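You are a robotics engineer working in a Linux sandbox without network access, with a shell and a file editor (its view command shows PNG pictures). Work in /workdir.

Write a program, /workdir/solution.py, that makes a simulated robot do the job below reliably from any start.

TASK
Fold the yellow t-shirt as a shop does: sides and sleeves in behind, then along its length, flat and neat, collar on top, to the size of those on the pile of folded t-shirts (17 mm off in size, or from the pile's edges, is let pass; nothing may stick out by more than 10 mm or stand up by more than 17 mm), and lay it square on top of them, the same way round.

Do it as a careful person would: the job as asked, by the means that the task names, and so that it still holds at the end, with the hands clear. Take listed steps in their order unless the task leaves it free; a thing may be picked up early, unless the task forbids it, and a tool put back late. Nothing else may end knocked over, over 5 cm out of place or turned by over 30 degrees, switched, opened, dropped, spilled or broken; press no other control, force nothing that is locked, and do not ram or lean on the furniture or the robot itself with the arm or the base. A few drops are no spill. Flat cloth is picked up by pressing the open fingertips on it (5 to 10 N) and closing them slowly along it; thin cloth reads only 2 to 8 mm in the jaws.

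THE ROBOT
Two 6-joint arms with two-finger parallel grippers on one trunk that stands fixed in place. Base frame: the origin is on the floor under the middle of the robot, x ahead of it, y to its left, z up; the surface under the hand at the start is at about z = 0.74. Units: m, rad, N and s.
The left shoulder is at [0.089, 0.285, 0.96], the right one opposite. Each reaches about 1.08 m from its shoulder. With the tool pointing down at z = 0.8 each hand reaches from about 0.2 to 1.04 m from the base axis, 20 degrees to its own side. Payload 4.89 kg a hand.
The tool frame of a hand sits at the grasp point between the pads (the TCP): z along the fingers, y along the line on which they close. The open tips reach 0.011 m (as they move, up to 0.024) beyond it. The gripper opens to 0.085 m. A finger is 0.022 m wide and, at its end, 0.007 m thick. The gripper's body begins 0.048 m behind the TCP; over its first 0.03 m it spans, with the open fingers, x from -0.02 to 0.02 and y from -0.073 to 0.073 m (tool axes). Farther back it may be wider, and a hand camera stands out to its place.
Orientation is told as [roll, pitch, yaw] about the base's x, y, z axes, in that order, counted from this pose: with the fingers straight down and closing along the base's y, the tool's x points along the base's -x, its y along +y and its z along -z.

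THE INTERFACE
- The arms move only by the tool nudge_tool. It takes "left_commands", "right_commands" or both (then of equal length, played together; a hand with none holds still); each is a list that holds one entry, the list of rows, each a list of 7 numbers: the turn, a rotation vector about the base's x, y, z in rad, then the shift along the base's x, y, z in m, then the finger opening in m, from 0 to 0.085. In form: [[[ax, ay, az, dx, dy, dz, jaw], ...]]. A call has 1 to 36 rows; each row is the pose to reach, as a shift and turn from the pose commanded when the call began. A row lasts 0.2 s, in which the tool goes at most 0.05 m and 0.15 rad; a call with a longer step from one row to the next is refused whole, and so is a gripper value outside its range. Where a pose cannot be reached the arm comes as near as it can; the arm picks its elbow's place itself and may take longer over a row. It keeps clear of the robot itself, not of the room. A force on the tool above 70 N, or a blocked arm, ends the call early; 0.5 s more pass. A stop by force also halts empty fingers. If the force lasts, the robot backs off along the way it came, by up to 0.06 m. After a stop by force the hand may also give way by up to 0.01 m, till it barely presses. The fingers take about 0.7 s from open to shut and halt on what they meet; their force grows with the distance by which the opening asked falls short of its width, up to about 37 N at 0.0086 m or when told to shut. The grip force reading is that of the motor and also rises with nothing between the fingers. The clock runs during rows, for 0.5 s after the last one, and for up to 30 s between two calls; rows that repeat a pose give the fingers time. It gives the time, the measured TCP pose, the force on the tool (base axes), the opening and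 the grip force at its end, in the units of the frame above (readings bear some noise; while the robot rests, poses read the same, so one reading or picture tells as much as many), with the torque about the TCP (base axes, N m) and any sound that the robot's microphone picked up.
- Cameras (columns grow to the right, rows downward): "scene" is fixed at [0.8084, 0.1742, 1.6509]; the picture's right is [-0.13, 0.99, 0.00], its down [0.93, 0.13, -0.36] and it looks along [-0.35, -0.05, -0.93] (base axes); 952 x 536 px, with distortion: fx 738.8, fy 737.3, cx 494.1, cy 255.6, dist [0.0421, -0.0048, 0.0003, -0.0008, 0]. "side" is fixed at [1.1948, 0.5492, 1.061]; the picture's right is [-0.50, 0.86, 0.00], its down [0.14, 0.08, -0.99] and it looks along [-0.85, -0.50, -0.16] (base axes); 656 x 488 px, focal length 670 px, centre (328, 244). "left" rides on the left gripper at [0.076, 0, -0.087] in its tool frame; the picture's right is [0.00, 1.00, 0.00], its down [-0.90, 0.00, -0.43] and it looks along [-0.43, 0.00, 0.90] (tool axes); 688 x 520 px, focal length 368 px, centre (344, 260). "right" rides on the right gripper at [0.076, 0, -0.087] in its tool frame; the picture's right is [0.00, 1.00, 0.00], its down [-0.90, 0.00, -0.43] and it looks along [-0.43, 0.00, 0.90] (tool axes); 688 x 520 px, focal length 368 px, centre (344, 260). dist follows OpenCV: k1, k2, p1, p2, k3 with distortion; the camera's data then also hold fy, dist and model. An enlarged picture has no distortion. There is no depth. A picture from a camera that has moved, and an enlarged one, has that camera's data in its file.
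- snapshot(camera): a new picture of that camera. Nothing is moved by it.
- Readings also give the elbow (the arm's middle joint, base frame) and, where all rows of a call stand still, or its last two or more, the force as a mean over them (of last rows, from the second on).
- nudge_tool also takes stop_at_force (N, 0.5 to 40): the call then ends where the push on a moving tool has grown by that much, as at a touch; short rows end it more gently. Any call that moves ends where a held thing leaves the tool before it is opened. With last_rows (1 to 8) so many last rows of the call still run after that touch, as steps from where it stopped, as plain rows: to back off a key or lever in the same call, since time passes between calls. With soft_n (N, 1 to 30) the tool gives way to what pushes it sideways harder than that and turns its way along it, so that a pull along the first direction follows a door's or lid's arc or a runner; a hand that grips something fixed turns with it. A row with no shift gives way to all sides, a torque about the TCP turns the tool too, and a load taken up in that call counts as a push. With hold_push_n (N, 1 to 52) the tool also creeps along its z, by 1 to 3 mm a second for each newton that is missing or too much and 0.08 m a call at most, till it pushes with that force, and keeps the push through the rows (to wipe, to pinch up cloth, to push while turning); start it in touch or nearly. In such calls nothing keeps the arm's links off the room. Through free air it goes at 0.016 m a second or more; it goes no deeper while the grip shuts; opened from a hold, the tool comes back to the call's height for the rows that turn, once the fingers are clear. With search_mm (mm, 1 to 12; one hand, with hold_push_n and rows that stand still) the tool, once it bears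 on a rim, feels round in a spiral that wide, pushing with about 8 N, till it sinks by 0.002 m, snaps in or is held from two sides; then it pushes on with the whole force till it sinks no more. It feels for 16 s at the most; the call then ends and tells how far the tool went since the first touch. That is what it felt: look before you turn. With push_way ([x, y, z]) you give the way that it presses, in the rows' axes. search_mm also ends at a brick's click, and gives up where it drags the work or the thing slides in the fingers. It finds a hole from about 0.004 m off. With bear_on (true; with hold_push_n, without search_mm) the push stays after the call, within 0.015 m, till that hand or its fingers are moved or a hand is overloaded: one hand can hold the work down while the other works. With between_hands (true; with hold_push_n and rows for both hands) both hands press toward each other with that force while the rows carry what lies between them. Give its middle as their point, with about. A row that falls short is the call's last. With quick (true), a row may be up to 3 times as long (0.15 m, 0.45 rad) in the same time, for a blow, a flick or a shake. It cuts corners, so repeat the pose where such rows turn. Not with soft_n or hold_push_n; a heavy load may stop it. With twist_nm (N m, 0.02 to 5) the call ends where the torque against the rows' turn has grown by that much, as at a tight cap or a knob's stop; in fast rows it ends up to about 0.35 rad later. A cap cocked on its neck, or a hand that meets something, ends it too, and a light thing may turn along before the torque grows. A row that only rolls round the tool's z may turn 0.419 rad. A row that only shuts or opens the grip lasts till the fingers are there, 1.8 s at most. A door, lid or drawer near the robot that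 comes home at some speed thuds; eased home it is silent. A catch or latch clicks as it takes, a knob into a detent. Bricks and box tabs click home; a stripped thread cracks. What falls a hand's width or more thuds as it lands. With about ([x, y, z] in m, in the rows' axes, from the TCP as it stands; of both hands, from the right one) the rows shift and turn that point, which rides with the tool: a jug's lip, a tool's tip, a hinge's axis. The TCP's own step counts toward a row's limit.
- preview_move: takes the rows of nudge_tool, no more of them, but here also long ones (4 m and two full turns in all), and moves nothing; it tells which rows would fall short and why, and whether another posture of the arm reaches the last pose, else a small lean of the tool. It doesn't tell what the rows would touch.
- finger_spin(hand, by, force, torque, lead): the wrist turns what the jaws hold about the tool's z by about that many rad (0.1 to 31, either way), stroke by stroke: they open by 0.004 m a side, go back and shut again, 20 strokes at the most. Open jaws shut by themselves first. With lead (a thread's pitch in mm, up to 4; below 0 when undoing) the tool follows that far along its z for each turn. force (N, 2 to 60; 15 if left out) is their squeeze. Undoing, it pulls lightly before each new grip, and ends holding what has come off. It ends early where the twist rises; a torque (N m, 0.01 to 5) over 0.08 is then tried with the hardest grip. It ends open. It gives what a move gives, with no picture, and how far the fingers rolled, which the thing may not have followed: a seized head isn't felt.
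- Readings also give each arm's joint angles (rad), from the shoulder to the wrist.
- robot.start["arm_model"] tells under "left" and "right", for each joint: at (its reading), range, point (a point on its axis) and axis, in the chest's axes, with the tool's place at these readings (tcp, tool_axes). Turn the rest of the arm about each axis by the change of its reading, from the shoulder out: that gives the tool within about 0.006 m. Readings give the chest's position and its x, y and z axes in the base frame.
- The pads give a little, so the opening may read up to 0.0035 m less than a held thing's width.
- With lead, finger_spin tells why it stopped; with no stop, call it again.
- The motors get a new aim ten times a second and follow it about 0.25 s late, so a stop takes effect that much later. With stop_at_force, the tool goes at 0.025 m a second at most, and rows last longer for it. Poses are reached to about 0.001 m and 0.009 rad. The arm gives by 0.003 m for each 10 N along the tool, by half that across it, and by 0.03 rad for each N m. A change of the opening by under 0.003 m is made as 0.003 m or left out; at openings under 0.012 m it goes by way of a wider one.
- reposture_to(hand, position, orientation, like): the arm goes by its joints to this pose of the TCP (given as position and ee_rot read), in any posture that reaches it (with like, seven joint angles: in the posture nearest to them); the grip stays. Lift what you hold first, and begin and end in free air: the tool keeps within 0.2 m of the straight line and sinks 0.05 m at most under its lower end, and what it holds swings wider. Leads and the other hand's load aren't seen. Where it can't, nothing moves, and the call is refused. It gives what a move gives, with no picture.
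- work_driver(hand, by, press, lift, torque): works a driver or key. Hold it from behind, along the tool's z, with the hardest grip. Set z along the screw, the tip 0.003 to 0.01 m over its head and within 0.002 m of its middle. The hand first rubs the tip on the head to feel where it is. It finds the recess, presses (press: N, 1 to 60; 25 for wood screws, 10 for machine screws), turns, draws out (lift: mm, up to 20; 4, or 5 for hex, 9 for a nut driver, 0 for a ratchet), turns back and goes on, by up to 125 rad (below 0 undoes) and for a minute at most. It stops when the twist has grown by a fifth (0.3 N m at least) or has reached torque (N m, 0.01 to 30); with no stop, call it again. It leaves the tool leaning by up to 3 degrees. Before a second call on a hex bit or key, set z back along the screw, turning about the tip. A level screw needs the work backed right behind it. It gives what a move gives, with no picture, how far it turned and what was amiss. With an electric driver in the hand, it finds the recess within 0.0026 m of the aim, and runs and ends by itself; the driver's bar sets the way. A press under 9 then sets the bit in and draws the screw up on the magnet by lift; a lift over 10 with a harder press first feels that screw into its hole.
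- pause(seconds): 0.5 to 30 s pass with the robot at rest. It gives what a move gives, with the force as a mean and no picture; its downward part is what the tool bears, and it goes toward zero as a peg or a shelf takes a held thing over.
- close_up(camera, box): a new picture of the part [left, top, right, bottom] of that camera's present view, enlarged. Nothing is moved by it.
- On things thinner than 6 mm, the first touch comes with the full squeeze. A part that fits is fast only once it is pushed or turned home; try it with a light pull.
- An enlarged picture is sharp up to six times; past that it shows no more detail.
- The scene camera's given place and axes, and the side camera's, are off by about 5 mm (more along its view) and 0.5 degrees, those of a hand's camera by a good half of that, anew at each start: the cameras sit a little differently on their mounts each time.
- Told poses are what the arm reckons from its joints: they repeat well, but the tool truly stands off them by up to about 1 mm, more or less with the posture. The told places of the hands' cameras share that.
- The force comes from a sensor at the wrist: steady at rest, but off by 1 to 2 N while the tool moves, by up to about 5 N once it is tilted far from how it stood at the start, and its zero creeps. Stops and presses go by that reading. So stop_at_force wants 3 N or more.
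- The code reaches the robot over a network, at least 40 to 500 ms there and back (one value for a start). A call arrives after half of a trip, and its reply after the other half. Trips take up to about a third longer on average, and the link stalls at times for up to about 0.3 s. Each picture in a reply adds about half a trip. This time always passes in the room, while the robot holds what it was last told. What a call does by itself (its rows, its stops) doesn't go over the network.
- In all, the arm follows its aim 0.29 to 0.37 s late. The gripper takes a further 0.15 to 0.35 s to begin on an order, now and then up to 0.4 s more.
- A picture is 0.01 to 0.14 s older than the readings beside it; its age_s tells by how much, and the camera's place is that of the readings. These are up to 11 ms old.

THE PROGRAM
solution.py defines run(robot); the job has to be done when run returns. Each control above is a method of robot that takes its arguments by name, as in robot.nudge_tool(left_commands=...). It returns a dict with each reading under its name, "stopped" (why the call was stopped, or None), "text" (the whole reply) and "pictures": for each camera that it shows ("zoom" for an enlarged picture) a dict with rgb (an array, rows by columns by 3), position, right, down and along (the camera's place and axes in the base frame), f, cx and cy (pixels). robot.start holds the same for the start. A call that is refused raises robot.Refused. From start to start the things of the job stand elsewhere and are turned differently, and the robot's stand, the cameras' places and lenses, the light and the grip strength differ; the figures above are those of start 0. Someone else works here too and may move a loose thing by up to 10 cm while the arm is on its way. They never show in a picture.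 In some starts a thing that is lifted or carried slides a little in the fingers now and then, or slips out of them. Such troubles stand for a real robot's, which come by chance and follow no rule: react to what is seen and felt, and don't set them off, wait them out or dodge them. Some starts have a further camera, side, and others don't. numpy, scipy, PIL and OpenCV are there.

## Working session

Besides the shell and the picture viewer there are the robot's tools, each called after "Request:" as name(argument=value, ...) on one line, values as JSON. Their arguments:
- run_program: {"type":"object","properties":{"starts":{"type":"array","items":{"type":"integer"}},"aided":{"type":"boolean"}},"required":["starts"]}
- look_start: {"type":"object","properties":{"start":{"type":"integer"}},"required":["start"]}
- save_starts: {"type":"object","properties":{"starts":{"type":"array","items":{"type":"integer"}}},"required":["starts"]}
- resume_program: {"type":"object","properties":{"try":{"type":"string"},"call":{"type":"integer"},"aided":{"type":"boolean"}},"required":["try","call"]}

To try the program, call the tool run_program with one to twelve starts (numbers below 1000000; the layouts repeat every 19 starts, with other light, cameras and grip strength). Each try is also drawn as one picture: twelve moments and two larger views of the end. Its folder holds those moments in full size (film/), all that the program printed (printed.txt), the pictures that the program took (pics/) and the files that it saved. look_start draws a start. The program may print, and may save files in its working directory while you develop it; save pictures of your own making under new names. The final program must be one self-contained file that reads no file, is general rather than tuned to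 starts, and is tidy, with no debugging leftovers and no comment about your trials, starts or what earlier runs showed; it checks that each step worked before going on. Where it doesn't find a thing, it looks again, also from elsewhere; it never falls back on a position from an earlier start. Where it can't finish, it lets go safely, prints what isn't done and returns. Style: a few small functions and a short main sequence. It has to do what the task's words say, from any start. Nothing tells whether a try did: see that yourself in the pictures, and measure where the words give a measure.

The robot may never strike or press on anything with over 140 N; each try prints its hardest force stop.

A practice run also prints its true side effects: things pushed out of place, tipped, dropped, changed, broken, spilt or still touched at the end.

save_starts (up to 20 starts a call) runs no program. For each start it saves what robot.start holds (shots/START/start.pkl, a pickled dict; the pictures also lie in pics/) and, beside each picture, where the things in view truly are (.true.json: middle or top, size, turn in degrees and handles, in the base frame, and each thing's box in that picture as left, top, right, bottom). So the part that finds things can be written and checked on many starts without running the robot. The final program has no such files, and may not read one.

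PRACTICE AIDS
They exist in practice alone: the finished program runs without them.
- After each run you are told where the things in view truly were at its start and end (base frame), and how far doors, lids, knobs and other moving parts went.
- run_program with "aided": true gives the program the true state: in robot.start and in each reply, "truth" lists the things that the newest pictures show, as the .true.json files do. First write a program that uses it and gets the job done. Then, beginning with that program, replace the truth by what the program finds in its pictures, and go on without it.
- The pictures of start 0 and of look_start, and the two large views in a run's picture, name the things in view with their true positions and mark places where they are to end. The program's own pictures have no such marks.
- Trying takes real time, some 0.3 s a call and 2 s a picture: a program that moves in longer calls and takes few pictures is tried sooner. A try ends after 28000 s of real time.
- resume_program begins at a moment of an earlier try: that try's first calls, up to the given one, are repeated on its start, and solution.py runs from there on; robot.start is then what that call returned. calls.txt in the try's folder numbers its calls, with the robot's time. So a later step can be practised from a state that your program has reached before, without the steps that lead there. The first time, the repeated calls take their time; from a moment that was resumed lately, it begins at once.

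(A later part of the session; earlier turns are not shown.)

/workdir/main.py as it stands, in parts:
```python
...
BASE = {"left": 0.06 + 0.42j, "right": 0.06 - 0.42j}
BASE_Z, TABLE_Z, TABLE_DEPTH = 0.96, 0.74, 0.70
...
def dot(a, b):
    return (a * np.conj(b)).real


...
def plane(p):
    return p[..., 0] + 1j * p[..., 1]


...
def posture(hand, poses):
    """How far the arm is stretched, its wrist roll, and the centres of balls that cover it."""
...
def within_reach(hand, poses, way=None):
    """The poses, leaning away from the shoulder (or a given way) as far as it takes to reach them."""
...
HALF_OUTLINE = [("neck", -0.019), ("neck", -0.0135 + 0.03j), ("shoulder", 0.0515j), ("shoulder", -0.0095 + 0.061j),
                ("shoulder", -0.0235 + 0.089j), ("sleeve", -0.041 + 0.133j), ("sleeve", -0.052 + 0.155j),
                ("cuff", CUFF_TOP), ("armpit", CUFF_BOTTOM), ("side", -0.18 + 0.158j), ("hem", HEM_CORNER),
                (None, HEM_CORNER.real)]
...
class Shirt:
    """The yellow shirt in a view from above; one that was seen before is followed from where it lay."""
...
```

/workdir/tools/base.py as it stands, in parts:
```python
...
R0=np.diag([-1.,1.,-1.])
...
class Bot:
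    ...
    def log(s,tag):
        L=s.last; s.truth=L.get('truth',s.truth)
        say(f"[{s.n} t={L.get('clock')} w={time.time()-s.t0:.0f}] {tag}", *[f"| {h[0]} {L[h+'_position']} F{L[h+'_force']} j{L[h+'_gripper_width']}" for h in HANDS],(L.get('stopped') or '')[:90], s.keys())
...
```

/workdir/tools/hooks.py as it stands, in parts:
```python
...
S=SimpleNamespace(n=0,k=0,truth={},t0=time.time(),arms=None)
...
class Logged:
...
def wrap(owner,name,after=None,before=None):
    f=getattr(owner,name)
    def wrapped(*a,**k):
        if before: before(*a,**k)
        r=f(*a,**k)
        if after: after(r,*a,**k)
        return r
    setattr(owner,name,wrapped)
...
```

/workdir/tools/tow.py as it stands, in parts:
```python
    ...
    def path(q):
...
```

```bash
cd /workdir; sed -n 660,970p main.py; cat tools/hooks.py; cat tools/mock2.py; nproc; free -g
```

```text
            let_go(arms, {h: 0j for h in shut})


@contextmanager
def recovering(arms):
    """Ends a step that meets a setback with the cloth put down."""
    try:
        yield
    except Setback as setback:
        print("Setback:", setback)
        put_down(arms)


def press(arms, place, along, level, opening):
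    """Sets the open fingertips, in a row along a direction, down on cloth that rests at a level; gives the hand."""
    hand = nearest_hand(place)
    pads = 1j * along * np.sign(dot(1j * along, place - BASE[hand]))
    q = within_reach(hand, pose(place, level + 0.06, yaw_of(hand, place, pads), jaw=opening), pads)[0]
    low = level + np.abs(tool_frames(q)[1][0, 2]) @ [0.011, 0.007 + opening / 2, -fingertip_shortfall(opening)]
    travel(arms, {hand: q}, level + 0.06)
    arms.move({hand: [moved(q, rise=low + 0.035 - q[2])]}, 0.02)
    arms.move({hand: [moved(q, rise=low - q[2])]}, 0.005, stop_at_force=5)
    return hand


# ---------------------------------------------------------------- spreading the shirt out

def lay_choices(table, pile, hold):
    """Ends and directions for dragging a hanging shirt out flat, the best first."""
    ends = table.place(np.add.outer(np.arange(0.0, 0.6, 0.015), 1j * np.arange(0.05, 0.6, 0.015))).reshape(-1, 1)
    across = np.exp(1j * np.radians(np.arange(15, 166, 5)))
    if hold.body is None:
        across, forward = np.r_[across, across], np.r_[1j * across, -1j * across]
    else:
        forward = 1j * across * np.sign(dot(1j * hold.across, hold.body))
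    cost = (np.angle(across / hold.across) / 1.5) ** 2 + (np.angle(across / 1j) / 1.2) ** 4 + 0 * ends.real
    for h in HANDS:
        end = ends + SIDE[h] * hold.half * across
        cost += strain(h, end, 0.88) + 0.5 * strain(h, end - (hold.drop + 0.05) * forward, 0.8)
        cost += 2 * strain(h, end - hold.drop * forward, 0.82)
        for spot in hold.next_grips:
            cost += strain(h, ends + spot.real * forward + SIDE[h] * spot.imag * across, 0.86)
    free = table.local(pile.points).real.min()
    for corner, side in product(hold.footprint, (1, -1)):
        spot = table.local(ends + forward * mirrored(corner, side))
        for margin in (spot.real, spot.imag, TABLE_DEPTH - 0.1 - spot.imag, free - spot.real):
            cost += (np.maximum(0, 0.04 - margin) / 0.025) ** 2
    order = np.argsort(cost, axis=None)[np.arange(25) ** 2]
    return [(cost[i, j], ends[i, 0], forward[j], across[j]) for i, j in zip(*np.unravel_index(order, cost.shape))]


def lay_paths(plan, grips, half):
    """Paths that lift the gripped cloth, and that drag it out along the table."""
    lift, drag, forward, across = {}, {}, plan.forward, plan.turned
    middle, begin = np.mean([plane(q) for q in grips.values()]), plan.end - (plan.drop + 0.05) * forward
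    for h, q in grips.items():
        yaw = q[3] + np.angle(across / plan.across)
        if plan.splay:
            yaw += np.angle((np.exp(1j * yaw) / forward) ** 2) / 2
        finish, tilt = plan.end + SIDE[h] * half * across, -SIDE[h] * plan.tilt * across
        top = pose(begin + SIDE[h] * half * across, plan.drop + 0.04, yaw, -SIDE[h] * max(plan.tilt, 0.7 * plan.splay) * across)
        lift[h] = [moved(q, rise=0.05, jaw=0)]
        for t in (0.25, 0.5, 0.75):
            place = middle + t * (begin - middle) + SIDE[h] * half * plan.across * (across / plan.across) ** t
            lift[h].append(np.r_[space(place, 0.05 + (plan.drop - 0.01) * t ** 0.6), (lift[h][0] + t * (top - lift[h][0]))[3:]])
        lift[h].append(top)
        splay = plan.splay * SIDE[h] * np.sign(dot(across, 1j * forward))
        trailing = -forward * np.exp(1j * splay)
        drag[h] = [moved(top, 0.02 * forward, -0.04), pose(finish - 0.09 * forward, 0.08, yaw + 0.7 * splay, tilt + 0.3 * trailing),
                   pose(finish, 0.012, yaw + splay, tilt + 0.55 * trailing)]
    return lift, drag


def plan_lay(arms, pile, edges, **hold):
    """The cheapest safe way to take two edges (place, outward normal) and lay the shirt out by them."""
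    plans = []
    for pair in (edges, edges[::-1]):
        edge = dict(zip(HANDS, pair))
        line = edge["left"][0] - edge["right"][0]
        plan = SimpleNamespace(across=unit(line), outwards={h: edge[h][1] for h in HANDS}, **hold)
        plan.tilt = float(np.clip(3 * (0.15 - abs(line) / 2), 0, 0.25))
        options = [edge_grips(h, *edge[h], plan.bite, -SIDE[h] * plan.tilt * plan.across) for h in HANDS]
        options = [dict(zip(HANDS, grips)) for grips in product(*options)]
        options = [grips for grips in options if clearance(grips, arms.table) > 0.02]
        for (cost, plan.end, plan.forward, plan.turned), plan.grips in product(lay_choices(arms.table, pile, plan), options):
            lift, drag = lay_paths(plan, plan.grips, min(plan.half, abs(line) / 2))
            wide = lay_paths(plan, plan.grips, plan.half)[1]
            if all(arms.room({h: lift[h] + path[h] for h in HANDS}, plan.grips) > 0.02 for path in (drag, wide)):
                plan.cost = cost + sum(strain(h, edge[h][0], 0.88) for h in HANDS)
                plans.append(plan)
                break
    return min(plans, key=lambda p: p.cost, default=None)


def lay_out(arms, plan):
    """Takes the shirt in both hands, pulls it taut and drags it out flat."""
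    def half_apart():
        return abs(plane(arms.pose["left"]) - plane(arms.pose["right"])) / 2

    pinch(arms, plan.grips, plan.outwards)
    held = dict(arms.pose)
    arms.move(lay_paths(plan, held, min(plan.half, half_apart()))[0])
    half = half_apart()
    if plan.half > half + 0.003:
        taut = arms.move({h: path[-1:] for h, path in lay_paths(plan, held, plan.half)[0].items()}, stop_at_force=3)
        half = half_apart() - 0.008 * taut
    arms.move(lay_paths(plan, held, half)[1])
    let_go(arms, {h: -0.035 * unit(plane(arms.pose[h][4:6])) for h in HANDS})


def by_shoulders(arms, pile, shirt):
    """A lay by the shoulders, as far out as they lie flat, that turns the shirt over."""
    line, out, edges = np.array([z for _, z in HALF_OUTLINE[3:8]]), np.arange(SHOULDER_GRIP, 0.135, -0.005), []
    for side in (1, -1):
        spots = shirt.place(np.interp(out, line.imag, line.real) + 1j * out, side)
        misses = [max(0.006, abs(shirt.edge_near(spot) - spot)) for spot in spots]
        edges.append((shirt.edge_near(spots[np.argmin(misses)]), shirt.up * np.exp(0.53j * side)))
    return plan_lay(arms, pile, edges, body=-shirt.up, half=SHOULDER_GRIP + 0.005, drop=0.35, bite=0.028, splay=0.53,
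                    footprint=[z + 0.085 for z in (0.05j, CUFF_TOP, HEM_CORNER)],
                    next_grips=[0.05 + 0.07j, -0.33 + 0.07j] if shirt.face_up else [])


def by_corners(arms, pile, shirt, skip):
    """A lay by two good corners that lie far apart."""
    pairs = sorted(combinations(shirt.corners(), 2), key=lambda ab: -abs(ab[0][0] - ab[1][0]) - ab[0][2] - ab[1][2])
    for a, b in pairs[skip:skip + 1]:
        return plan_lay(arms, pile, [a[:2], b[:2]], body=None, half=0.24, drop=0.34, bite=0.036, splay=0.0,
                        footprint=[0.24j, -0.33 + 0.12j], next_grips=[])
    return None


def draw_nearer(arms, shirt):
    """Slides the shirt toward the part of the table that both hands reach best."""
    places = arms.table.place(np.add.outer(np.arange(0.2, 0.4, 0.01), 1j * np.arange(0.2, 0.4, 0.01))).ravel()
    shift = places[sum(strain(h, places, 0.6) for h in HANDS).argmin()] - shirt.centre
    hand = press(arms, shirt.centre, 1j * unit(shirt.centre - BASE[nearest_hand(shirt.centre)]), 0.001, 0.06)
    arms.move({hand: [moved(arms.aim[hand], shift), moved(arms.aim[hand], shift, 0.09)]}, 0.03)


def spread(arms, pile):
    """Lays the shirt out again and again till it lies flat on its face."""
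    stuck = 0
    for _ in range(14):
        with recovering(arms):
            shirt = see_shirt(arms)
            if shirt.lies_flat() and not shirt.face_up:
                return shirt
            plan = by_shoulders(arms, pile, shirt) if shirt.match > 145 and stuck < 2 else by_corners(arms, pile, shirt, stuck // 2)
            stuck = 0 if plan else stuck + 1
            if plan:
                lay_out(arms, plan)
            else:
                draw_nearer(arms, shirt)
    raise Unable("the t-shirt does not come to lie flat")


# ---------------------------------------------------------------- folding

def fold_path(held, outward, crease, square, landing, arch):
    """The arc on which a held edge is carried over a crease; the fingers end pointing back at it."""
    radius = dot(plane(held) - crease, square)
    path = []
    for t in np.linspace(0, 1, 9)[1:]:
        step = moved(held, -radius * (1 - np.cos(np.pi * t)) * square, arch * radius * np.sin(np.pi * t) + landing * t ** 0.5, 0.0)
        turn = 2 * t * np.angle(square / outward)
        step[3] += turn
        step[4:6] += space(0.65 * t * outward * np.exp(1j * turn))[:2]
        path.append(step)
    return path


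def fold(arms, edges, crease, square, landing, arch, bite):
    """Folds one or two edges (place, outward normal) over a crease square to a direction, if they are in reach."""
    options = []
    for hands in permutations(HANDS, len(edges)):
        outwards = {h: edge[1] for h, edge in zip(hands, edges)}
        across = unit(sum(SIDE[h] * edge[0] for h, edge in zip(hands, edges))) if len(edges) == 2 else 0j
        ways = [[(3 * tilt ** 2, [q] + fold_path(closing_rows(q, edge[1])[-1], edge[1], crease, square, landing, arch))
                 for tilt in ((0, 0.25, 0.45, 0.65) if across else (0,))
                 for q in edge_grips(h, *edge, bite, -SIDE[h] * tilt * across)] for h, edge in zip(hands, edges)]
        for way in product(*ways):
            costs, paths = zip(*way)
            options.append((sum(costs) + (np.angle((across or 1j) / 1j) / 1.3) ** 4, dict(zip(hands, paths)), outwards))
    best = easiest(arms, options)
    if best:
        _, paths, outwards = best
        pinch(arms, {h: path[0] for h, path in paths.items()}, outwards)
        arms.move({h: path[1:] for h, path in paths.items()}, speed=0.04)
        let_go(arms, {h: -0.035 * square ** 2 / outwards[h] for h in paths})
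    return bool(best)


def loose_edges(shirt, side, crease, square):
    """The cuff and the hem's corner of one side, as far as they still lie beyond the crease."""
    beyond, down = dot(shirt.points - crease, square), dot(shirt.neck - shirt.points, shirt.up)
    edges = []
    if beyond[down < 0.25].max() > 0.065:
        k = np.abs(shirt.points - shirt.place(0.45 * CUFF_TOP + 0.55 * CUFF_BOTTOM, side)).argmin()
        facing = shirt.normals[np.arange(k - 12, k + 13) % len(shirt.points)].mean()
        edges.append((shirt.points[k], square * np.exp(1j * np.clip(np.angle(facing / square), -0.7, 0.7))))
    if dot(shirt.hem_corners[side] - crease, square) > 0.03:
        edges.append((shirt.edge_near(shirt.hem_corners[side] + 0.02 * shirt.up + 0.004 * square), square))
    return edges


def fold_sides(arms, shirt, pile):
    """Folds both sides with their sleeves onto the back, to the pile's width; gives the strip that is left."""
    hem = sum(shirt.hem_corners.values()) / 2
    for side in (1, -1):
        for _ in range(4):
            up = unit(shirt.neck - hem)
            crease = shirt.neck + up * (-0.026 + 1j * side * (pile.width / 2 + SHOULDER_EXTRA))
            square = 1j * side * unit(crease - hem - 1j * side * up * (pile.width / 2 - HEM_TAPER))
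            edges = loose_edges(shirt, side, crease, square)
            if not edges:
                break
            with recovering(arms):
                any(fold(arms, some, crease + 0.004 * square, square, 0.016, 0.8, 0.028) for some in (edges, edges[:1]))
            shirt = see_shirt(arms, shirt)
            if shirt.shows("neck") < 0.3:
                raise Setback("the t-shirt has shifted")
    strip = Box(shirt, unit(shirt.neck - hem))
    if abs(strip.width - pile.width) > 0.025 or strip.sticks_out() > 0.03:
        raise Setback("the sides do not lie folded in")
    return strip


def fold_length(arms, strip, pile):
    """Folds the strip's collar end over its hem, to the pile's length; gives the bundle, which lies face up."""
    for _ in range(3):
        crease = strip.place(strip.length / 2 - pile.length - LENGTH_EXTRA)
        edges = [(strip.edge_toward(1, 0.07j * side), strip.up) for side in (1, -1)]
        with recovering(arms):
            if not fold(arms, edges, crease, strip.up, 0.025, ARCH, 0.036):
                fold(arms, [(strip.edge_toward(1), strip.up)], crease, strip.up, 0.025, ARCH, 0.05)
        patch = see_yellow(arms, 0.018)[2]
        strip, bundle = Box(patch, strip.up), Box(patch, -strip.up)
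        if bundle.length < 0.37:
            return bundle
    raise Setback("the collar end does not fold over")


# ---------------------------------------------------------------- onto the pile

# The held edge's way up onto the pile: how far it has still to go, and its height over the pile.
CLIMB = [(0.22, 0.026), (0.18, 0.061), (0.12, 0.091), (0.08, 0.101), (0.045, 0.091), (0.018, 0.056), (0.0, 0.024)]
TRAIL = 0.13


def tow_path(held, heading, end, way, run_up, level):
    """Poses that swing a bundle round its trailing part, line it up with a way and draw it up onto a level."""
    def towing(place, height, turn):
        return pose(place, height, held[3] + turn, plane(held[4:6]) * np.exp(1j * turn))

    axle, lined_up = plane(held) - TRAIL * heading, end - (run_up + TRAIL) * way
    first = np.angle((lined_up - axle) / heading)
    whole = first + np.angle(way / (lined_up - axle))
    flat = [towing(centre + TRAIL * heading * np.exp(1j * turn), 0.018, turn)
            for centre, a, b in ((axle, 0, first), (lined_up, first, whole)) for turn in np.linspace(a, b, 2 + int(abs(b - a) / 0.3))]
    flat.append(towing(end - 0.24 * way, 0.018, whole))
    return flat, [towing(end - short * way, level + height, whole) for short, height in CLIMB]


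def stack(arms, bundle, pile, bite=0.045):
    """Tows the bundle by one side onto the pile and pats that side flat."""
    hand = nearest_hand(pile.centre)
    side = 1j * np.sign(dot(1j * pile.up, arms.table.along))
    heading, way = bundle.up * side, pile.up * side
    end, options = pile.centre + (bundle.width / 2 - EDGE_AHEAD) * way, []
    for q, run_up in product(edge_grips(hand, bundle.edge_toward(side), heading, bite, gap=0.012, slant=0.1), np.arange(0.245, 0.45, 0.03)):
        flat, climb = tow_path(closing_rows(q, heading)[-1], heading, end, way, run_up, pile.height)
        turning = np.abs(np.diff(np.array(flat)[:, 3])).sum()
        tail = arms.table.local(end - (run_up + TRAIL) * way)
        options.append((turning - 2 * run_up + 40 * max(0, 0.1 - min(tail.real, tail.imag)), {hand: [q] + flat + climb}))
    best = easiest(arms, options)
    if not best:
        raise Setback("the pile is out of reach from where the t-shirt lies")
    path = best[1][hand]
    pinch(arms, {hand: path[0]}, {hand: heading})
    arms.move({hand: path[1:]}, 0.03)
    let_go(arms, {hand: 0.02 * way})
    press(arms, end + 0.012 * way - 0.015 * pile.up, pile.up, pile.height + 0.006, 0.05)
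    arms.move({hand: [moved(arms.aim[hand], rise=0.07)]}, 0.02)


def misfit(bundle, pile):
    """How far the bundle's corners are from the pile's, along or across it."""
    corners = np.array([1 + 1j, 1 - 1j, -1 + 1j, -1 - 1j]) / 2
    off = np.subtract(*(box.place(corners.real * box.length + 1j * corners.imag * box.width) for box in (bundle, pile))) / pile.up
    return max(np.abs(off.real).max(), np.abs(off.imag).max())


def run(robot):
    arms = Arms(robot, Table([robot.start["pictures"][camera] for camera in ("scene", *HANDS)]))
    try:
        for _ in range(3):
            with recovering(arms):
                pile = see_pile(arms)
                shirt = spread(arms, pile)
                strip = fold_sides(arms, shirt, pile)
                bundle = fold_length(arms, strip, pile)
                pile = see_pile(arms)
                stack(arms, bundle, pile)
                print("misfit", misfit(Box(see_yellow(arms, pile.height + 0.018)[2], pile.up), pile))
                break
    except Unable as reason:
        print("Not done:", reason)
    with recovering(arms):
        travel(arms, {})
import sys,time,os,re,json; sys.path.insert(0,'/workdir')
import numpy as np, cv2, main
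from main import *
def say(*a):
    with open('log.txt','a') as f: print(*a,file=f)
main.print=lambda *a:say('   PRINT',*a)
def start_no(): return int(re.findall(r'start(\d+)',os.getcwd())[-1])
def start_data(i=None):
    import pickle
    return pickle.load(open(f'/workdir/shots/{(start_no() if i is None else i)%19}/start.pkl','rb'))
def saved_table(i=None):
    s=start_data(i); return Table([s['pictures'][c] for c in ('scene','left','right')])
S=SimpleNamespace(n=0,k=0,truth={},t0=time.time(),arms=None)
def keep(r):
    for t in (r.get('truth') or []): S.truth[t['name']]=t
def truth(name):
    for n,t in S.truth.items():
        if name in n: return t
def caller():
    f=sys._getframe(2); out=[]
    while f and len(out)<6:
        n=f.f_code.co_name
        if n not in('play','move','picture','<lambda>','call','run','<genexpr>','<listcomp>','<module>','wrapped') and not n.startswith('_'): out.append(n)
        f=f.f_back
    return '<'.join(out[:3])
class Logged:
    def __init__(s,r):
        s.r=r; s.start=r.start; s.Refused=r.Refused; keep(r.start); say('begin',time.ctime())
    def __getattr__(s,name):
        def call(**kw):
            r=getattr(s.r,name)(**kw); S.n+=1; keep(r); t=truth('yellow')
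            if name=='nudge_tool':
                say(f"[{S.n} t={r.get('clock')} w={time.time()-S.t0:.0f}] {caller()}",*[f"| {h[0]} {r[h+'_position']} F{r[h+'_force']} j{r[h+'_gripper_width']}" for h in HANDS if h+'_commands' in kw],(r.get('stopped') or '')[:110])
            else: say(f'[{S.n}] {name}',kw,caller())
            if t and name!='nudge_tool': say('      K',t.get('own_corners'),'n',t.get('neck'),'top',t['top_z'],'open',t.get('lies_open'),'c',t.get('centre'))
            return r
        return call
def save(name,rgb):
    S.k+=1; cv2.imwrite(f'top{S.k:02d}_{name}.png',rgb[...,::-1])
def px(grid,z):
    a=(z-grid[0,0]); return int(round(dot(a,grid[0,1]-grid[0,0])/abs(grid[0,1]-grid[0,0])**2)),int(round(dot(a,grid[1,0]-grid[0,0])/abs(grid[1,0]-grid[0,0])**2))
def wrap(owner,name,after=None,before=None):
    f=getattr(owner,name)
    def wrapped(*a,**k):
        if before: before(*a,**k)
        r=f(*a,**k)
        if after: after(r,*a,**k)
        return r
    setattr(owner,name,wrapped)
def _shirt(r,s,view,grid,patch,before=None):
    im=view.copy()
    for q,m in list(zip(s.neck+s.up*PATTERN.points,s.met))[::3]: cv2.circle(im,px(grid,q),2,(0,255,0) if m>.5 else (255,0,0),-1)
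    cv2.putText(im,'%d %s'%(s.match,'ok' if s.lies_flat() else ''),(90,1070),0,1.3,(0,255,255),2)
    save('shirt',im[380:,40:720])
    say('   SHIRT area %.3f up %s score %.0f'%(s.area,s.face_up,s.match),{p:(round(float(s.shows(p,1)),2),round(float(s.shows(p,-1)),2)) for p in ('neck','shoulder','sleeve','cuff','armpit','side','hem')})
wrap(Shirt,'__init__',_shirt)
def _seen(r,*a,**k): S.view,S.grid=r[:2]
wrap(main,'see_yellow',_seen)
def _arms(r,s,*a): S.arms=s
wrap(Arms,'__init__',_arms)
def _plan(arms,plan):
    t=arms.table; say('   PLAN cost %.2f end %s forward %.0f grips'%(plan.cost,np.round(t.local(plan.end),3),np.degrees(np.angle(np.conj(plan.forward/t.along)))),{h:(complex(np.round(t.local(plane(q)),3)),q[3:6].round(2).tolist()) for h,q in plan.grips.items()})
wrap(main,'lay_out',before=_plan)
def _pinch(arms,grips,out): say('   PINCH',{h:(complex(np.round(arms.table.local(plane(q)),3)),'lean %.2f'%length(q[4:6])) for h,q in grips.items()})
wrap(main,'pinch',before=_pinch)
def _pile(p,arms): S.pile=p; say('   PILE',np.round(p.centre,3),'local',np.round(arms.table.local(p.centre),3),'yaw %.1f size %.3f %.3f h %.3f'%(np.degrees(np.angle(p.up/1j)),p.length,p.width,p.height))
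wrap(main,'see_pile',_pile)
def show_box(b,name,other=None):
    c=b if other is None else other
    g=c.centre+c.up*np.add.outer(np.arange(1,-1,-1/250),1j*np.arange(1,-1,-1/250))*(0.24 if b.length>0.3 else 0.16)
    rows,cols=(((g-S.grid[0,0])/(e-S.grid[0,0])).real.astype(np.float32) for e in (S.grid[1,0],S.grid[0,1]))
    im=cv2.remap(S.view,cols,rows,cv2.INTER_CUBIC)
    for x,col in ((b,(0,255,0)),(other,(255,0,0))):
        if x is not None: cv2.polylines(im,[np.array([px(g,x.place(a*x.length/2+1j*k*x.width/2)) for a,k in ((1,1),(1,-1),(-1,-1),(-1,1))])],True,col,1)
    t=truth('yellow'); top=t['top_z'] if t else 0
    cv2.putText(im,'%.0fx%.0f out %.0f top %.0f'%(1000*b.length,1000*b.width,1000*b.sticks_out(),1000*(top-.74)),(5,490),0,0.9,(0,0,255),2)
    save(name,im); say('   BOX',name,'%.3f x %.3f'%(b.length,b.width),'extent',np.round([b.outline.real.min(),b.outline.imag.min(),b.outline.imag.max()],3),'top %.3f'%top,'local',np.round(S.arms.table.local(b.centre),3))
wrap(main,'fold_sides',lambda r,*a:show_box(r,'strip'))
wrap(main,'fold_length',lambda r,*a:show_box(r,'bundle'))
def _misfit(r,b,p):
    show_box(b,'onpile',p); say('   RESULT off (up,side) mm',np.round(1000*(b.centre-p.centre)/p.up,1),'turn %.1f'%np.degrees(np.angle(b.up/p.up)),'misfit %.0f'%(1000*r))
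wrap(main,'misfit',_misfit)
def why(arms,paths,start=None):
    rows=timed(start or arms.aim,paths); B={}; out={}
    for h in HANDS:
        span,roll,B[h]=posture(h,rows[h])
        out[h]=dict(span=span.max().round(3),roll=abs(roll).max().round(2),wall=(TABLE_DEPTH-arms.table.local(plane(B[h])).imag-RADII).min().round(3),table=((B[h][:,5:,2]-RADII[5:]).min()-TABLE_Z).round(3))
    ap=length(B['left'][:,:,None]-B['right'][:,None])-RADII[:,None]-RADII
    return {h:{k:float(v) for k,v in o.items()} for h,o in out.items()},float(ap.min().round(3)),[int(i) for i in np.unravel_index(ap.argmin(),ap.shape)]
def _easiest(r,arms,options):
    if r is None:
        rest={h:rest_pose(arms,h) for h in HANDS}; say('   NO OPTION of',len(options))
        for o in sorted(options,key=lambda o:o[0])[:4]: say('   WHY',list(o[1]),why(arms,{h:p[1:] for h,p in o[1].items()},{**rest,**{h:p[0] for h,p in o[1].items()}}))
wrap(main,'easiest',_easiest)
_move=Arms.move
def move(s,paths,*a,**k):
    try: return _move(s,paths,*a,**k)
    except Setback as e:
        if 'no room' in str(e): say('   NOROOM',caller(),why(s,paths),'from',{h:s.aim[h].round(2).tolist() for h in HANDS},'now %.3f'%clearance(s.pose,s.table),'to',{h:p[-1].round(2).tolist() for h,p in paths.items()})
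        raise
Arms.move=move
def side_at(robot,place,z,size=0.22):
    p=start_data()['pictures'].get('side')
    if p is None: return
    c,r=project(p,space(np.array([place]),z)); w=p['f']*size/length(space(place,z)-p['position']); H,W=p['rgb'].shape[:2]
    box=[int(np.clip(c[0]-w,0,W-20)),int(np.clip(r[0]-w*.75,0,H-20)),int(np.clip(c[0]+w,20,W)),int(np.clip(r[0]+w*.75,20,H))]
    try: save('side',robot.close_up(camera='side',box=box)['pictures']['zoom']['rgb'])
    except robot.Refused as e: say('refused',e)
def sweep(pictures,grid,low,high,step=0.0015,win=7):
    hs=np.arange(low,high,step); score=[]
    for h in hs:
        V=[]
        for p in pictures:
            g=cv2.remap(p['rgb'].astype(np.float32).sum(2),*project(p,space(grid,TABLE_Z+h)),cv2.INTER_LINEAR)
            g=cv2.GaussianBlur(g,(0,0),0.8)-cv2.GaussianBlur(g,(0,0),3); V.append(g/np.sqrt(cv2.GaussianBlur(g*g,(0,0),win/2)+0.3))
        score.append(cv2.GaussianBlur(sum(a*b for a,b in zip(V,V[1:])),(0,0),win/2))
    score=np.array(score); return hs[score.argmax(0)],score.max(0)/(len(pictures)-1)
import sys,os,pickle,glob,json; sys.path[:0]=['/workdir/tools','/workdir']
import numpy as np, geo
from base import ik,Rot,R0,norm,HANDS
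class Mock:
    class Refused(Exception): pass
    def __init__(s,i,pics):
        s.start=pickle.load(open(f'/workdir/shots/{i%19}/start.pkl','rb')); s.st=dict(s.start); s.pics=pics; s.k=0
        s.start['truth']=[t for f in glob.glob(f'/workdir/shots/{i%19}/pics/*.true.json') for t in json.load(open(f))['things']]
        s.p={h:np.array(s.start[h+'_position']) for h in HANDS}; s.R={h:R0 for h in HANDS}; s.st['stopped']=None
    def nudge_tool(s,**kw):
        for h in HANDS:
            if h+'_commands' not in kw: continue
            rows=np.array(kw[h+'_commands'][0]); n=len(rows); assert 0<n<=36
            P=s.p[h]+rows[:,3:6]; R=Rot.from_rotvec(rows[:,:3]).as_matrix()@s.R[h]
            dp=norm(np.diff(np.vstack([s.p[h],P]),axis=0)); RR=np.concatenate([s.R[h][None],R])
            dr=Rot.from_matrix(RR[1:]@RR[:-1].transpose(0,2,1)).magnitude(); q=3 if kw.get('quick') else 1
            assert dp.max()<=0.05*q and dr.max()<=0.15*q,(dp.max(),dr.max())
            k=ik(h,P,R)
            if k['D'].max()>0.812 or abs(k['q6']).max()>3.0: print('   REACH',h,k['D'].max(),abs(k['q6']).max())
            s.p[h],s.R[h]=P[-1],R[-1]
            s.st[h+'_position']=P[-1].round(4).tolist(); s.st[h+'_ee_rot']=Rot.from_matrix(R[-1]@R0.T).as_euler('xyz').tolist(); s.st[h+'_gripper_width']=max(rows[-1,6],0.004)
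        s.st['clock']=round(s.st['clock']+0.2*n+0.7,1)
        return dict(s.st)
    def snapshot(s,camera):
        p=geo.loadpic(s.pics[s.k%len(s.pics)]); s.k+=1
        return dict(s.st,pictures={camera:p})
    def close_up(s,camera,box): return dict(s.st,pictures={'zoom':{'rgb':np.zeros((9,9,3),np.uint8)}})
    def pause(s,seconds): return dict(s.st)
if __name__=='__main__':
    st=int(sys.argv[1]); d=f'/tmp/runs/999_start{st}'; os.makedirs(d,exist_ok=True)
    pics=[os.path.abspath(f) for a in sys.argv[2:] for f in sorted(glob.glob('/workdir/runs/'+a)) if '/000_' not in f]
    os.chdir(d); open('log.txt','w')
    import solution
    m=Mock(st,pics); solution.run(m); print('clock',m.st['clock']); os.system(r'grep -v "^\[" log.txt | grep -v "   K " | grep -v "^right_\|^left_\|^chest\|^clock" | cut -c1-600')
2
               total        used        free      shared  buff/cache   available
Mem:               3           0           3           0           0           3
Swap:              0           0           0
```

```bash
cd /workdir; cat tools/piles.json | head -c 1500; echo; cat tools/grid.py; cat tools/tops.py; ls runs | tr '\n' ' '; python3 -c "import shapely" ; df -h /workdir | tail -1; du -sh runs
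```

```text
{"2": [0.839, 0.322, -120], "3": [0.971, 0.313, -145], "4": [0.916, 0.231, -125], "5": [0.92, -0.391, 153], "6": [0.953, -0.186, -172], "7": [0.919, -0.339, -162], "8": [0.971, -0.524, 167], "9": [0.931, -0.453, -164], "10": [0.926, 0.241, -121], "12": [0.954, 0.264, -117], "13": [0.952, 0.238, -153], "18": [0.912, -0.534, -180], "0": [0.931, 0.26, -137], "1": [0.946, 0.327, -128], "11": [0.923, 0.245, -149], "15": [0.882, 0.325, -151]}
import sys,glob,cv2,numpy as np,os
H=int(sys.argv[1]); rows=[]
for d in sorted(glob.glob('runs/'+sys.argv[2]),key=lambda d:(d.split('_')[0],int(d.split('start')[1]))):
    ims=[]
    for f in sorted(f for p in (sys.argv[3] if len(sys.argv)>3 else 'top*.png').split(',') for f in glob.glob(d+'/'+p)):
        im=cv2.imread(f); im=cv2.resize(im,(int(im.shape[1]*H/im.shape[0]),H),interpolation=cv2.INTER_AREA)
        cv2.putText(im,d[5:].replace('_start','s')+' '+os.path.basename(f)[:-4].replace('top',''),(4,14),0,0.45,(0,0,255),1); ims.append(im)
    n=int(sys.argv[4]) if len(sys.argv)>4 else 99
    rows+=[np.hstack(ims[i:i+n]) for i in range(0,len(ims),n)]
W=max(r.shape[1] for r in rows)
cv2.imwrite('viz/a.jpg',np.vstack([np.pad(r,((0,0),(0,W-r.shape[1]),(0,0))) for r in rows]),[1,88])
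import sys,glob; sys.path.insert(0,'/workdir/tools')
import cv2,numpy as np,os
H=int(sys.argv[1]); n=int(sys.argv[3]); ims=[]
for pat in sys.argv[2].split(','):
  for f in sorted(glob.glob('runs/'+pat)):
    im=cv2.imread(f); im=cv2.resize(im,(int(im.shape[1]*H/im.shape[0]),H),interpolation=cv2.INTER_AREA)
    t=f.split('/'); cv2.putText(im,t[1].replace('_start','s')+' '+os.path.basename(f)[:-4],(4,14),0,0.5,(0,0,255),1); ims.append(im)
R=[np.hstack(ims[i:i+n]) for i in range(0,len(ims),n)]; W=max(r.shape[1] for r in R)
cv2.imwrite('viz/a.jpg',np.vstack([np.pad(r,((0,0),(0,W-r.shape[1]),(0,0))) for r in R]),[1,88])
002_start0 003_start0 003_start1 003_start14 003_start18 003_start2 003_start3 003_start4 003_start5 003_start6 003_start7 003_start8 003_start9 004_start0 004_start1 004_start15 004_start2 004_start3 004_start4 005_start0 005_start1 005_start15 005_start2 005_start3 005_start4 006_start3 007_start3 008_start3 009_start3 010_start3 011_start0 011_start1 011_start3 011_start4 011_start5 011_start6 012_start0 013_start0 014_start0 015_start0 016_start0 017_start0 017_start19 017_start22 017_start3 017_start38 017_start41 018_start0 018_start1 018_start14 018_start15 018_start19 018_start38 019_start0 019_start1 019_start14 019_start15 019_start19 019_start38 020_start15 021_start15 022_start15 023_start15 024_start0 024_start1 024_start10 024_start11 024_start2 024_start3 024_start4 024_start5 024_start6 024_start7 024_start8 024_start9 025_start10 025_start12 025_start13 025_start18 025_start2 025_start3 025_start4 025_start5 025_start6 025_start7 025_start8 025_start9 /dev/vda        252G  2.8G   79G   4% /
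1.1G	runsTraceback (most recent call last):
  File "<string>", line 1, in <module>
    import shapely
ModuleNotFoundError: No module named 'shapely'
```

```bash
cd /workdir; cat > solution.py <<'EOF'
import sys; sys.path.insert(0,'/workdir/tools')
from hooks import *
def run(robot): main.run(Logged(robot))
EOF
cat > tools/mock3.py <<'EOF'
"""dry run with a synthetic cloth: python3 tools/mock3.py START..."""
import sys,os,pickle,glob,json,time; sys.path[:0]=['/workdir/tools','/workdir']
import numpy as np, cv2
from mock2 import Mock,R0
import hooks; from hooks import *
G=np.add.outer(np.arange(-0.1,1.4,0.001),1j*np.arange(-1,1,0.001))
def look(im,z): return cv2.remap(im,((z.imag+1)*1000).astype(np.float32),((z.real+0.1)*1000).astype(np.float32),cv2.INTER_NEAREST)
def poly(z): return cv2.fillPoly(np.zeros(G.shape,np.uint8),[np.c_[(z.imag+1)*1000,(z.real+.1)*1000].round().astype(np.int32)],1)
half=np.array([z for _,z in HALF_OUTLINE]); OUT=np.r_[half,np.conj(half[::-1])]
W=SimpleNamespace()
def flat(neck,up,face): W.mask=poly(neck+up*OUT); W.face=face; W.print=neck-0.15*up; W.h=0.003; W.heap=None
class M(Mock):
    def snapshot(s,camera):
        R=s.R[camera]; pos=s.p[camera]+R@[0.076,0,-0.087]
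        p=dict(position=pos,right=R@[0,1,0],down=R@[-.9026,0,-.4305],along=R@[-.4305,0,.9026],f=368,cx=344,cy=260)
        c,r=np.meshgrid(np.arange(688),np.arange(520)); d=p['along']+((c-344)/368)[...,None]*p['right']+((r-260)/368)[...,None]*p['down']
        hit=lambda h:plane(pos+d*((TABLE_Z+h-pos[2])/np.minimum(d[...,2],-1e-3))[...,None])
        im=np.full((520,688,3),(190,185,175),np.uint8)
        z=hit(0.033); on=look(W.pile,z)>0; im[on]=(60,90,170); im[on&(abs(z-W.pc)<0.03)]=(200,60,60)
        z=hit(W.h); on=look(W.mask,z)>0; im[on]=(220,170,40)
        if W.face: im[on&(abs(z-W.print)<0.03)]=(30,60,160)
        p['rgb']=im; return dict(s.st,pictures={camera:p})
def laid(r,arms,plan):
    if plan.body is None:
        up=plan.turned*np.exp(1j*0.9*np.sign(dot(plan.turned,1j*plan.forward))*W.sg)
        c=plan.end-0.14*plan.forward
        flat(c+0.2*up,up,np.random.rand()<0.5)
    else: flat(plan.end+0.085*plan.forward,plan.forward,not W.face)
def folded(r,arms,edges,crease,square,*a):
    if r:
        keep=dot(G-crease,square)<0; W.mask=(W.mask|look(W.mask,G-2*dot(G-crease,square)*square))*keep.astype(np.uint8)
def stacked(r,arms,bundle,pile,*a,**k): W.mask=look(W.mask,(G-pile.centre)/pile.up*bundle.up+bundle.centre); W.h=.05
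wrap(main,'lay_out',laid); wrap(main,'fold',folded); wrap(main,'stack',stacked)
for st in map(int,sys.argv[1:]):
    d=f'/tmp/runs/999_start{st}'; os.makedirs(d,exist_ok=True); os.chdir(d); os.system('rm -f *'); S.k=S.n=0; np.random.seed(st); W.sg=1 if st%38<19 else -1
    seen=pickle.load(open(f'/workdir/runs/025_start{st%19}/seen.pkl','rb')); P=seen['pile']; W.pile=poly(P.points); W.pc=P.centre
    W.mask=poly(seen['shirt'][2].points); W.face=False; W.h=0.003
    m=M(st,[]); t=time.time()
    real=main.see_shirt; first=[1]
    def see(arms,before=None):
        r=real(arms,before)
        if first: first.clear(); return Shirt(*seen['shirt'])
        return r
    main.see_shirt=see; main.run(Logged(m)); main.see_shirt=real
    print('=====',st,'clock',m.st['clock'],'cpu %.0f'%(time.time()-t),flush=True); os.system(r'grep -v "^\[" log.txt | grep -v "   K " | grep -v "^begin" | sed "s/{.neck.*//" | cut -c1-260')
EOF
python3 tools/mock3.py 3 6 2>&1 | tail -70
```

```text
Traceback (most recent call last):
  File "/workdir/tools/mock3.py", line 44, in <module>
    main.see_shirt=see; main.run(Logged(m)); main.see_shirt=real
                        ~~~~~~~~^^^^^^^^^^^
  File "/workdir/main.py", line 959, in run
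    strip = fold_sides(arms, shirt, pile)
  File "/workdir/tools/hooks.py", line 46, in wrapped
    r=f(*a,**k)
  File "/workdir/main.py", line 877, in fold_sides
    any(fold(arms, some, crease + 0.004 * square, square, 0.016, 0.8, 0.028) for some in (edges, edges[:1]))
    ~~~^^^^^^^^^^^^^^^^^^^^^^^^^^^^^^^^^^^^^^^^^^^^^^^^^^^^^^^^^^^^^^^^^^^^^^^^^^^^^^^^^^^^^^^^^^^^^^^^^^^^^
  File "/workdir/main.py", line 877, in <genexpr>
    any(fold(arms, some, crease + 0.004 * square, square, 0.016, 0.8, 0.028) for some in (edges, edges[:1]))
        ~~~~^^^^^^^^^^^^^^^^^^^^^^^^^^^^^^^^^^^^^^^^^^^^^^^^^^^^^^^^^^^^^^^^
  File "/workdir/tools/hooks.py", line 46, in wrapped
    r=f(*a,**k)
  File "/workdir/main.py", line 846, in fold
    pinch(arms, {h: path[0] for h, path in paths.items()}, outwards)
    ~~~~~^^^^^^^^^^^^^^^^^^^^^^^^^^^^^^^^^^^^^^^^^^^^^^^^^^^^^^^^^^^
  File "/workdir/tools/hooks.py", line 46, in wrapped
    r=f(*a,**k)
  File "/workdir/main.py", line 636, in pinch
    arms.play({h: closing_rows(q, outwards[h]) for h, q in grips.items()})
    ~~~~~~~~~^^^^^^^^^^^^^^^^^^^^^^^^^^^^^^^^^^^^^^^^^^^^^^^^^^^^^^^^^^^^^
  File "/workdir/main.py", line 218, in play
    self.reading = self.robot.nudge_tool(**commands, **options)
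                   ~~~~~~~~~~~~~~~~~~~~~^^^^^^^^^^^^^^^^^^^^^^^
  File "/workdir/tools/hooks.py", line 31, in call
    r=getattr(s.r,name)(**kw); S.n+=1; keep(r); t=truth('yellow')
  File "/workdir/tools/mock2.py", line 17, in nudge_tool
    assert dp.max()<=0.05*q and dr.max()<=0.15*q,(dp.max(),dr.max())
           ^^^^^^^^^^^^^^^^^^^^^^^^^^^^^^^^^^^^^
AssertionError: (np.float64(0.00650129987002603), np.float64(0.3177134674450004))
```

```bash
cd /workdir; cat /tmp/runs/999_start3/log.txt | grep -v "   K " | cut -c1-250 | tail -32
```

```text
   SHIRT area 0.035 up False score 93 {'neck': (0.54, 0.75), 'shoulder': (0.68, 0.33), 'sleeve': (0.04, 0.0), 'cuff': (0.0, 0.0), 'armpit': (0.0, 0.0), 'side': (0.0, 0.0), 'hem': (0.0, 0.0)}
   SHIRT area 0.034 up False score 97 {'neck': (0.76, 0.52), 'shoulder': (0.49, 0.65), 'sleeve': (0.0, 0.0), 'cuff': (0.0, 0.0), 'armpit': (0.0, 0.0), 'side': (0.0, 0.0), 'hem': (0.0, 0.0)}
   PLAN cost 0.01 end (0.435+0.35j) forward 36 grips {'left': ((0.426+0.089j), [0.24, -0.0, -0.05]), 'right': ((0.285+0.254j), [-0.11, -0.01, 0.05])}
   PINCH {'left': ((0.426+0.089j), 'lean 0.05'), 'right': ((0.285+0.254j), 'lean 0.05')}
[13 t=19.5 w=3] travel<pinch<lay_out | l [0.6732, 0.1976, 0.8717] F[0.0, 0.0, 0.0] j0.045 | r [0.6928, -0.0208, 0.8717] F[0.0, 0.0, 0.0] j0.045 
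[14 t=21.2 w=3] pinch<lay_out<spread | l [0.6732, 0.1976, 0.7617] F[0.0, 0.0, 0.0] j0.045 | r [0.6928, -0.0208, 0.7617] F[0.0, 0.0, 0.0] j0.045 
[15 t=23.1 w=3] pinch<lay_out<spread | l [0.6784, 0.1757, 0.7641] F[0.0, 0.0, 0.0] j0.004 | r [0.6953, 0.0016, 0.7641] F[0.0, 0.0, 0.0] j0.004 
[16 t=25.8 w=3] lay_out<spread | l [0.4667, 0.0388, 1.1444] F[0.0, 0.0, 0.0] j0.004 | r [0.4973, -0.1351, 1.1444] F[0.0, 0.0, 0.0] j0.004 
[17 t=27.3 w=3] lay_out<spread | l [0.44, 0.1903, 1.1444] F[0.0, 0.0, 0.0] j0.004 | r [0.524, -0.2865, 1.1444] F[0.0, 0.0, 0.0] j0.004 
[18 t=30.4 w=3] lay_out<spread | l [0.8355, 0.2604, 0.7734] F[0.0, 0.0, 0.0] j0.004 | r [0.9111, -0.2189, 0.7762] F[0.0, 0.0, 0.0] j0.004 
[19 t=31.3 w=3] let_go<lay_out<spread | l [0.8355, 0.2604, 0.7737] F[0.0, 0.0, 0.0] j0.02 | r [0.9111, -0.2189, 0.777] F[0.0, 0.0, 0.0] j0.02 
[20 t=32.6 w=3] let_go<lay_out<spread | l [0.8525, 0.2689, 0.8647] F[0.0, 0.0, 0.0] j0.02 | r [0.9265, -0.2307, 0.8672] F[0.0, 0.0, 0.0] j0.02 
[21 t=36.3 w=3] travel<survey<see_yellow | l [0.4066, 0.6571, 1.0845] F[0.0, 0.0, 0.0] j0.085 | r [0.6696, -0.0796, 1.1636] F[0.0, 0.0, 0.0] j0.085 
[22] snapshot {'camera': 'right'} survey<see_yellow<see_shirt
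[23 t=37.8 w=3] travel<survey<see_yellow | l [0.4066, 0.6571, 1.0845] F[0.0, 0.0, 0.0] j0.085 | r [0.662, -0.0882, 1.164] F[0.0, 0.0, 0.0] j0.085 
[24] snapshot {'camera': 'right'} survey<see_yellow<see_shirt
   SHIRT area 0.140 up False score 406 {'neck': (1.0, 0.99), 'shoulder': (1.0, 1.0), 'sleeve': (1.0, 0.97), 'cuff': (0.95, 0.95), 'armpit': (0.9, 0.9), 'side': (0.98, 0.96), 'hem': (1.0, 0.97)}
   PINCH {'left': ((0.104+0.283j), 'lean 0.05'), 'right': ((0.239+0.5j), 'lean 0.05')}
[25 t=42.3 w=4] travel<pinch<fold | l [0.5861, -0.1705, 0.8727] F[0.0, 0.0, 0.0] j0.037 | r [0.835, -0.2265, 0.8727] F[0.0, 0.0, 0.0] j0.037 
[26 t=44.0 w=4] pinch<fold<fold_sides | l [0.5861, -0.1705, 0.7627] F[0.0, 0.0, 0.0] j0.037 | r [0.835, -0.2265, 0.7627] F[0.0, 0.0, 0.0] j0.037 
[27 t=45.9 w=4] pinch<fold<fold_sides | l [0.5839, -0.1521, 0.764] F[0.0, 0.0, 0.0] j0.004 | r [0.843, -0.2098, 0.764] F[0.0, 0.0, 0.0] j0.004 
[28 t=48.6 w=4] fold<fold_sides | l [0.6877, 0.0467, 0.7753] F[0.0, 0.0, 0.0] j0.004 | r [0.8818, -0.1157, 0.7777] F[0.0, 0.0, 0.0] j0.004 
[29 t=49.5 w=4] let_go<fold<fold_sides | l [0.6877, 0.0467, 0.7812] F[0.0, 0.0, 0.0] j0.02 | r [0.8818, -0.1157, 0.7813] F[0.0, 0.0, 0.0] j0.02 
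[30 t=51.0 w=4] let_go<fold<fold_sides | l [0.7055, 0.0579, 0.8712] F[0.0, 0.0, 0.0] j0.02 | r [0.8886, -0.0976, 0.8714] F[0.0, 0.0, 0.0] j0.02 
[31 t=55.1 w=4] travel<survey<see_yellow | l [0.4066, 0.6571, 1.0845] F[0.0, 0.0, 0.0] j0.085 | r [0.6696, -0.0796, 1.1636] F[0.0, 0.0, 0.0] j0.085 
[32] snapshot {'camera': 'right'} survey<see_yellow<see_shirt
[33 t=56.6 w=4] travel<survey<see_yellow | l [0.4066, 0.6571, 1.0845] F[0.0, 0.0, 0.0] j0.085 | r [0.662, -0.0882, 1.164] F[0.0, 0.0, 0.0] j0.085 
[34] snapshot {'camera': 'right'} survey<see_yellow<see_shirt
   SHIRT area 0.106 up False score 274 {'neck': (1.0, 0.99), 'shoulder': (0.56, 1.0), 'sleeve': (0.0, 0.97), 'cuff': (0.0, 0.95), 'armpit': (0.0, 0.9), 'side': (0.0, 0.96), 'hem': (0.5, 0.97)}
   PINCH {'left': ((0.512+0.165j), 'lean 0.62'), 'right': ((0.514+0.42j), 'lean 0.57')}
[35 t=60.1 w=6] travel<pinch<fold | l [0.7829, 0.2175, 0.8734] F[0.0, 0.0, 0.0] j0.037 | r [0.9552, 0.0312, 0.871] F[0.0, 0.0, 0.0] j0.037 
[36 t=61.8 w=6] pinch<fold<fold_sides | l [0.7829, 0.2175, 0.7634] F[0.0, 0.0, 0.0] j0.037 | r [0.9548, 0.0309, 0.7607] F[0.0, 0.0, 0.0] j0.037 
```

```bash
cd /workdir; cat > /tmp/d.py <<'EOF'
import sys; sys.argv=['x']; sys.path[:0]=['/workdir/tools','/workdir']
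import hooks; from hooks import *
def pb(arms,grips,out):
    for h,q in grips.items():
        print(h,q.round(3),posture(h,q)[:2],within_reach(h,q).round(3), abs(plane(q)-BASE[h]))
wrap(main,'pinch',before=pb)
sys.argv=['x','3']; exec(open('/workdir/tools/mock3.py').read())
EOF
python3 /tmp/d.py 2>&1 | grep "^left\|^right"
```

```text
left [ 0.673  0.196 -0.003  0.235 -0.001 -0.052  0.045] (array([0.53593987]), array([0.35706954])) [[ 0.673  0.196 -0.003  0.235 -0.001 -0.052  0.045]] 0.6526570678760153
right [ 0.693 -0.02  -0.003 -0.113 -0.011  0.052  0.045] (array([0.63317147]), array([-0.47855118])) [[ 0.693 -0.02  -0.003 -0.113 -0.011  0.052  0.045]] 0.7486403086637553
left [ 0.586 -0.169 -0.002  0.117 -0.006  0.05   0.037] (array([0.69121396]), array([0.80136721])) [[ 0.586 -0.169 -0.002  0.117 -0.006  0.05   0.037]] 0.7898288002824398
right [ 0.836 -0.225 -0.002 -0.446  0.022  0.045  0.037] (array([0.68103253]), array([-0.5092042])) [[ 0.836 -0.225 -0.002 -0.446  0.022  0.045  0.037]] 0.7995688564354199
left [ 0.788  0.204  0.003 -1.087  0.243 -0.57   0.037] (array([0.56095676]), array([-1.11353589])) [[ 0.788  0.204  0.003 -1.087  0.243 -0.57   0.037]] 0.7596984664265027
right [ 0.971  0.027  0.003 -0.548  0.457 -0.338  0.037] (array([0.85226363]), array([-0.92295513])) [[ 0.971  0.027  0.003 -0.548  0.745 -0.196  0.037]] 1.0148367264181664
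```

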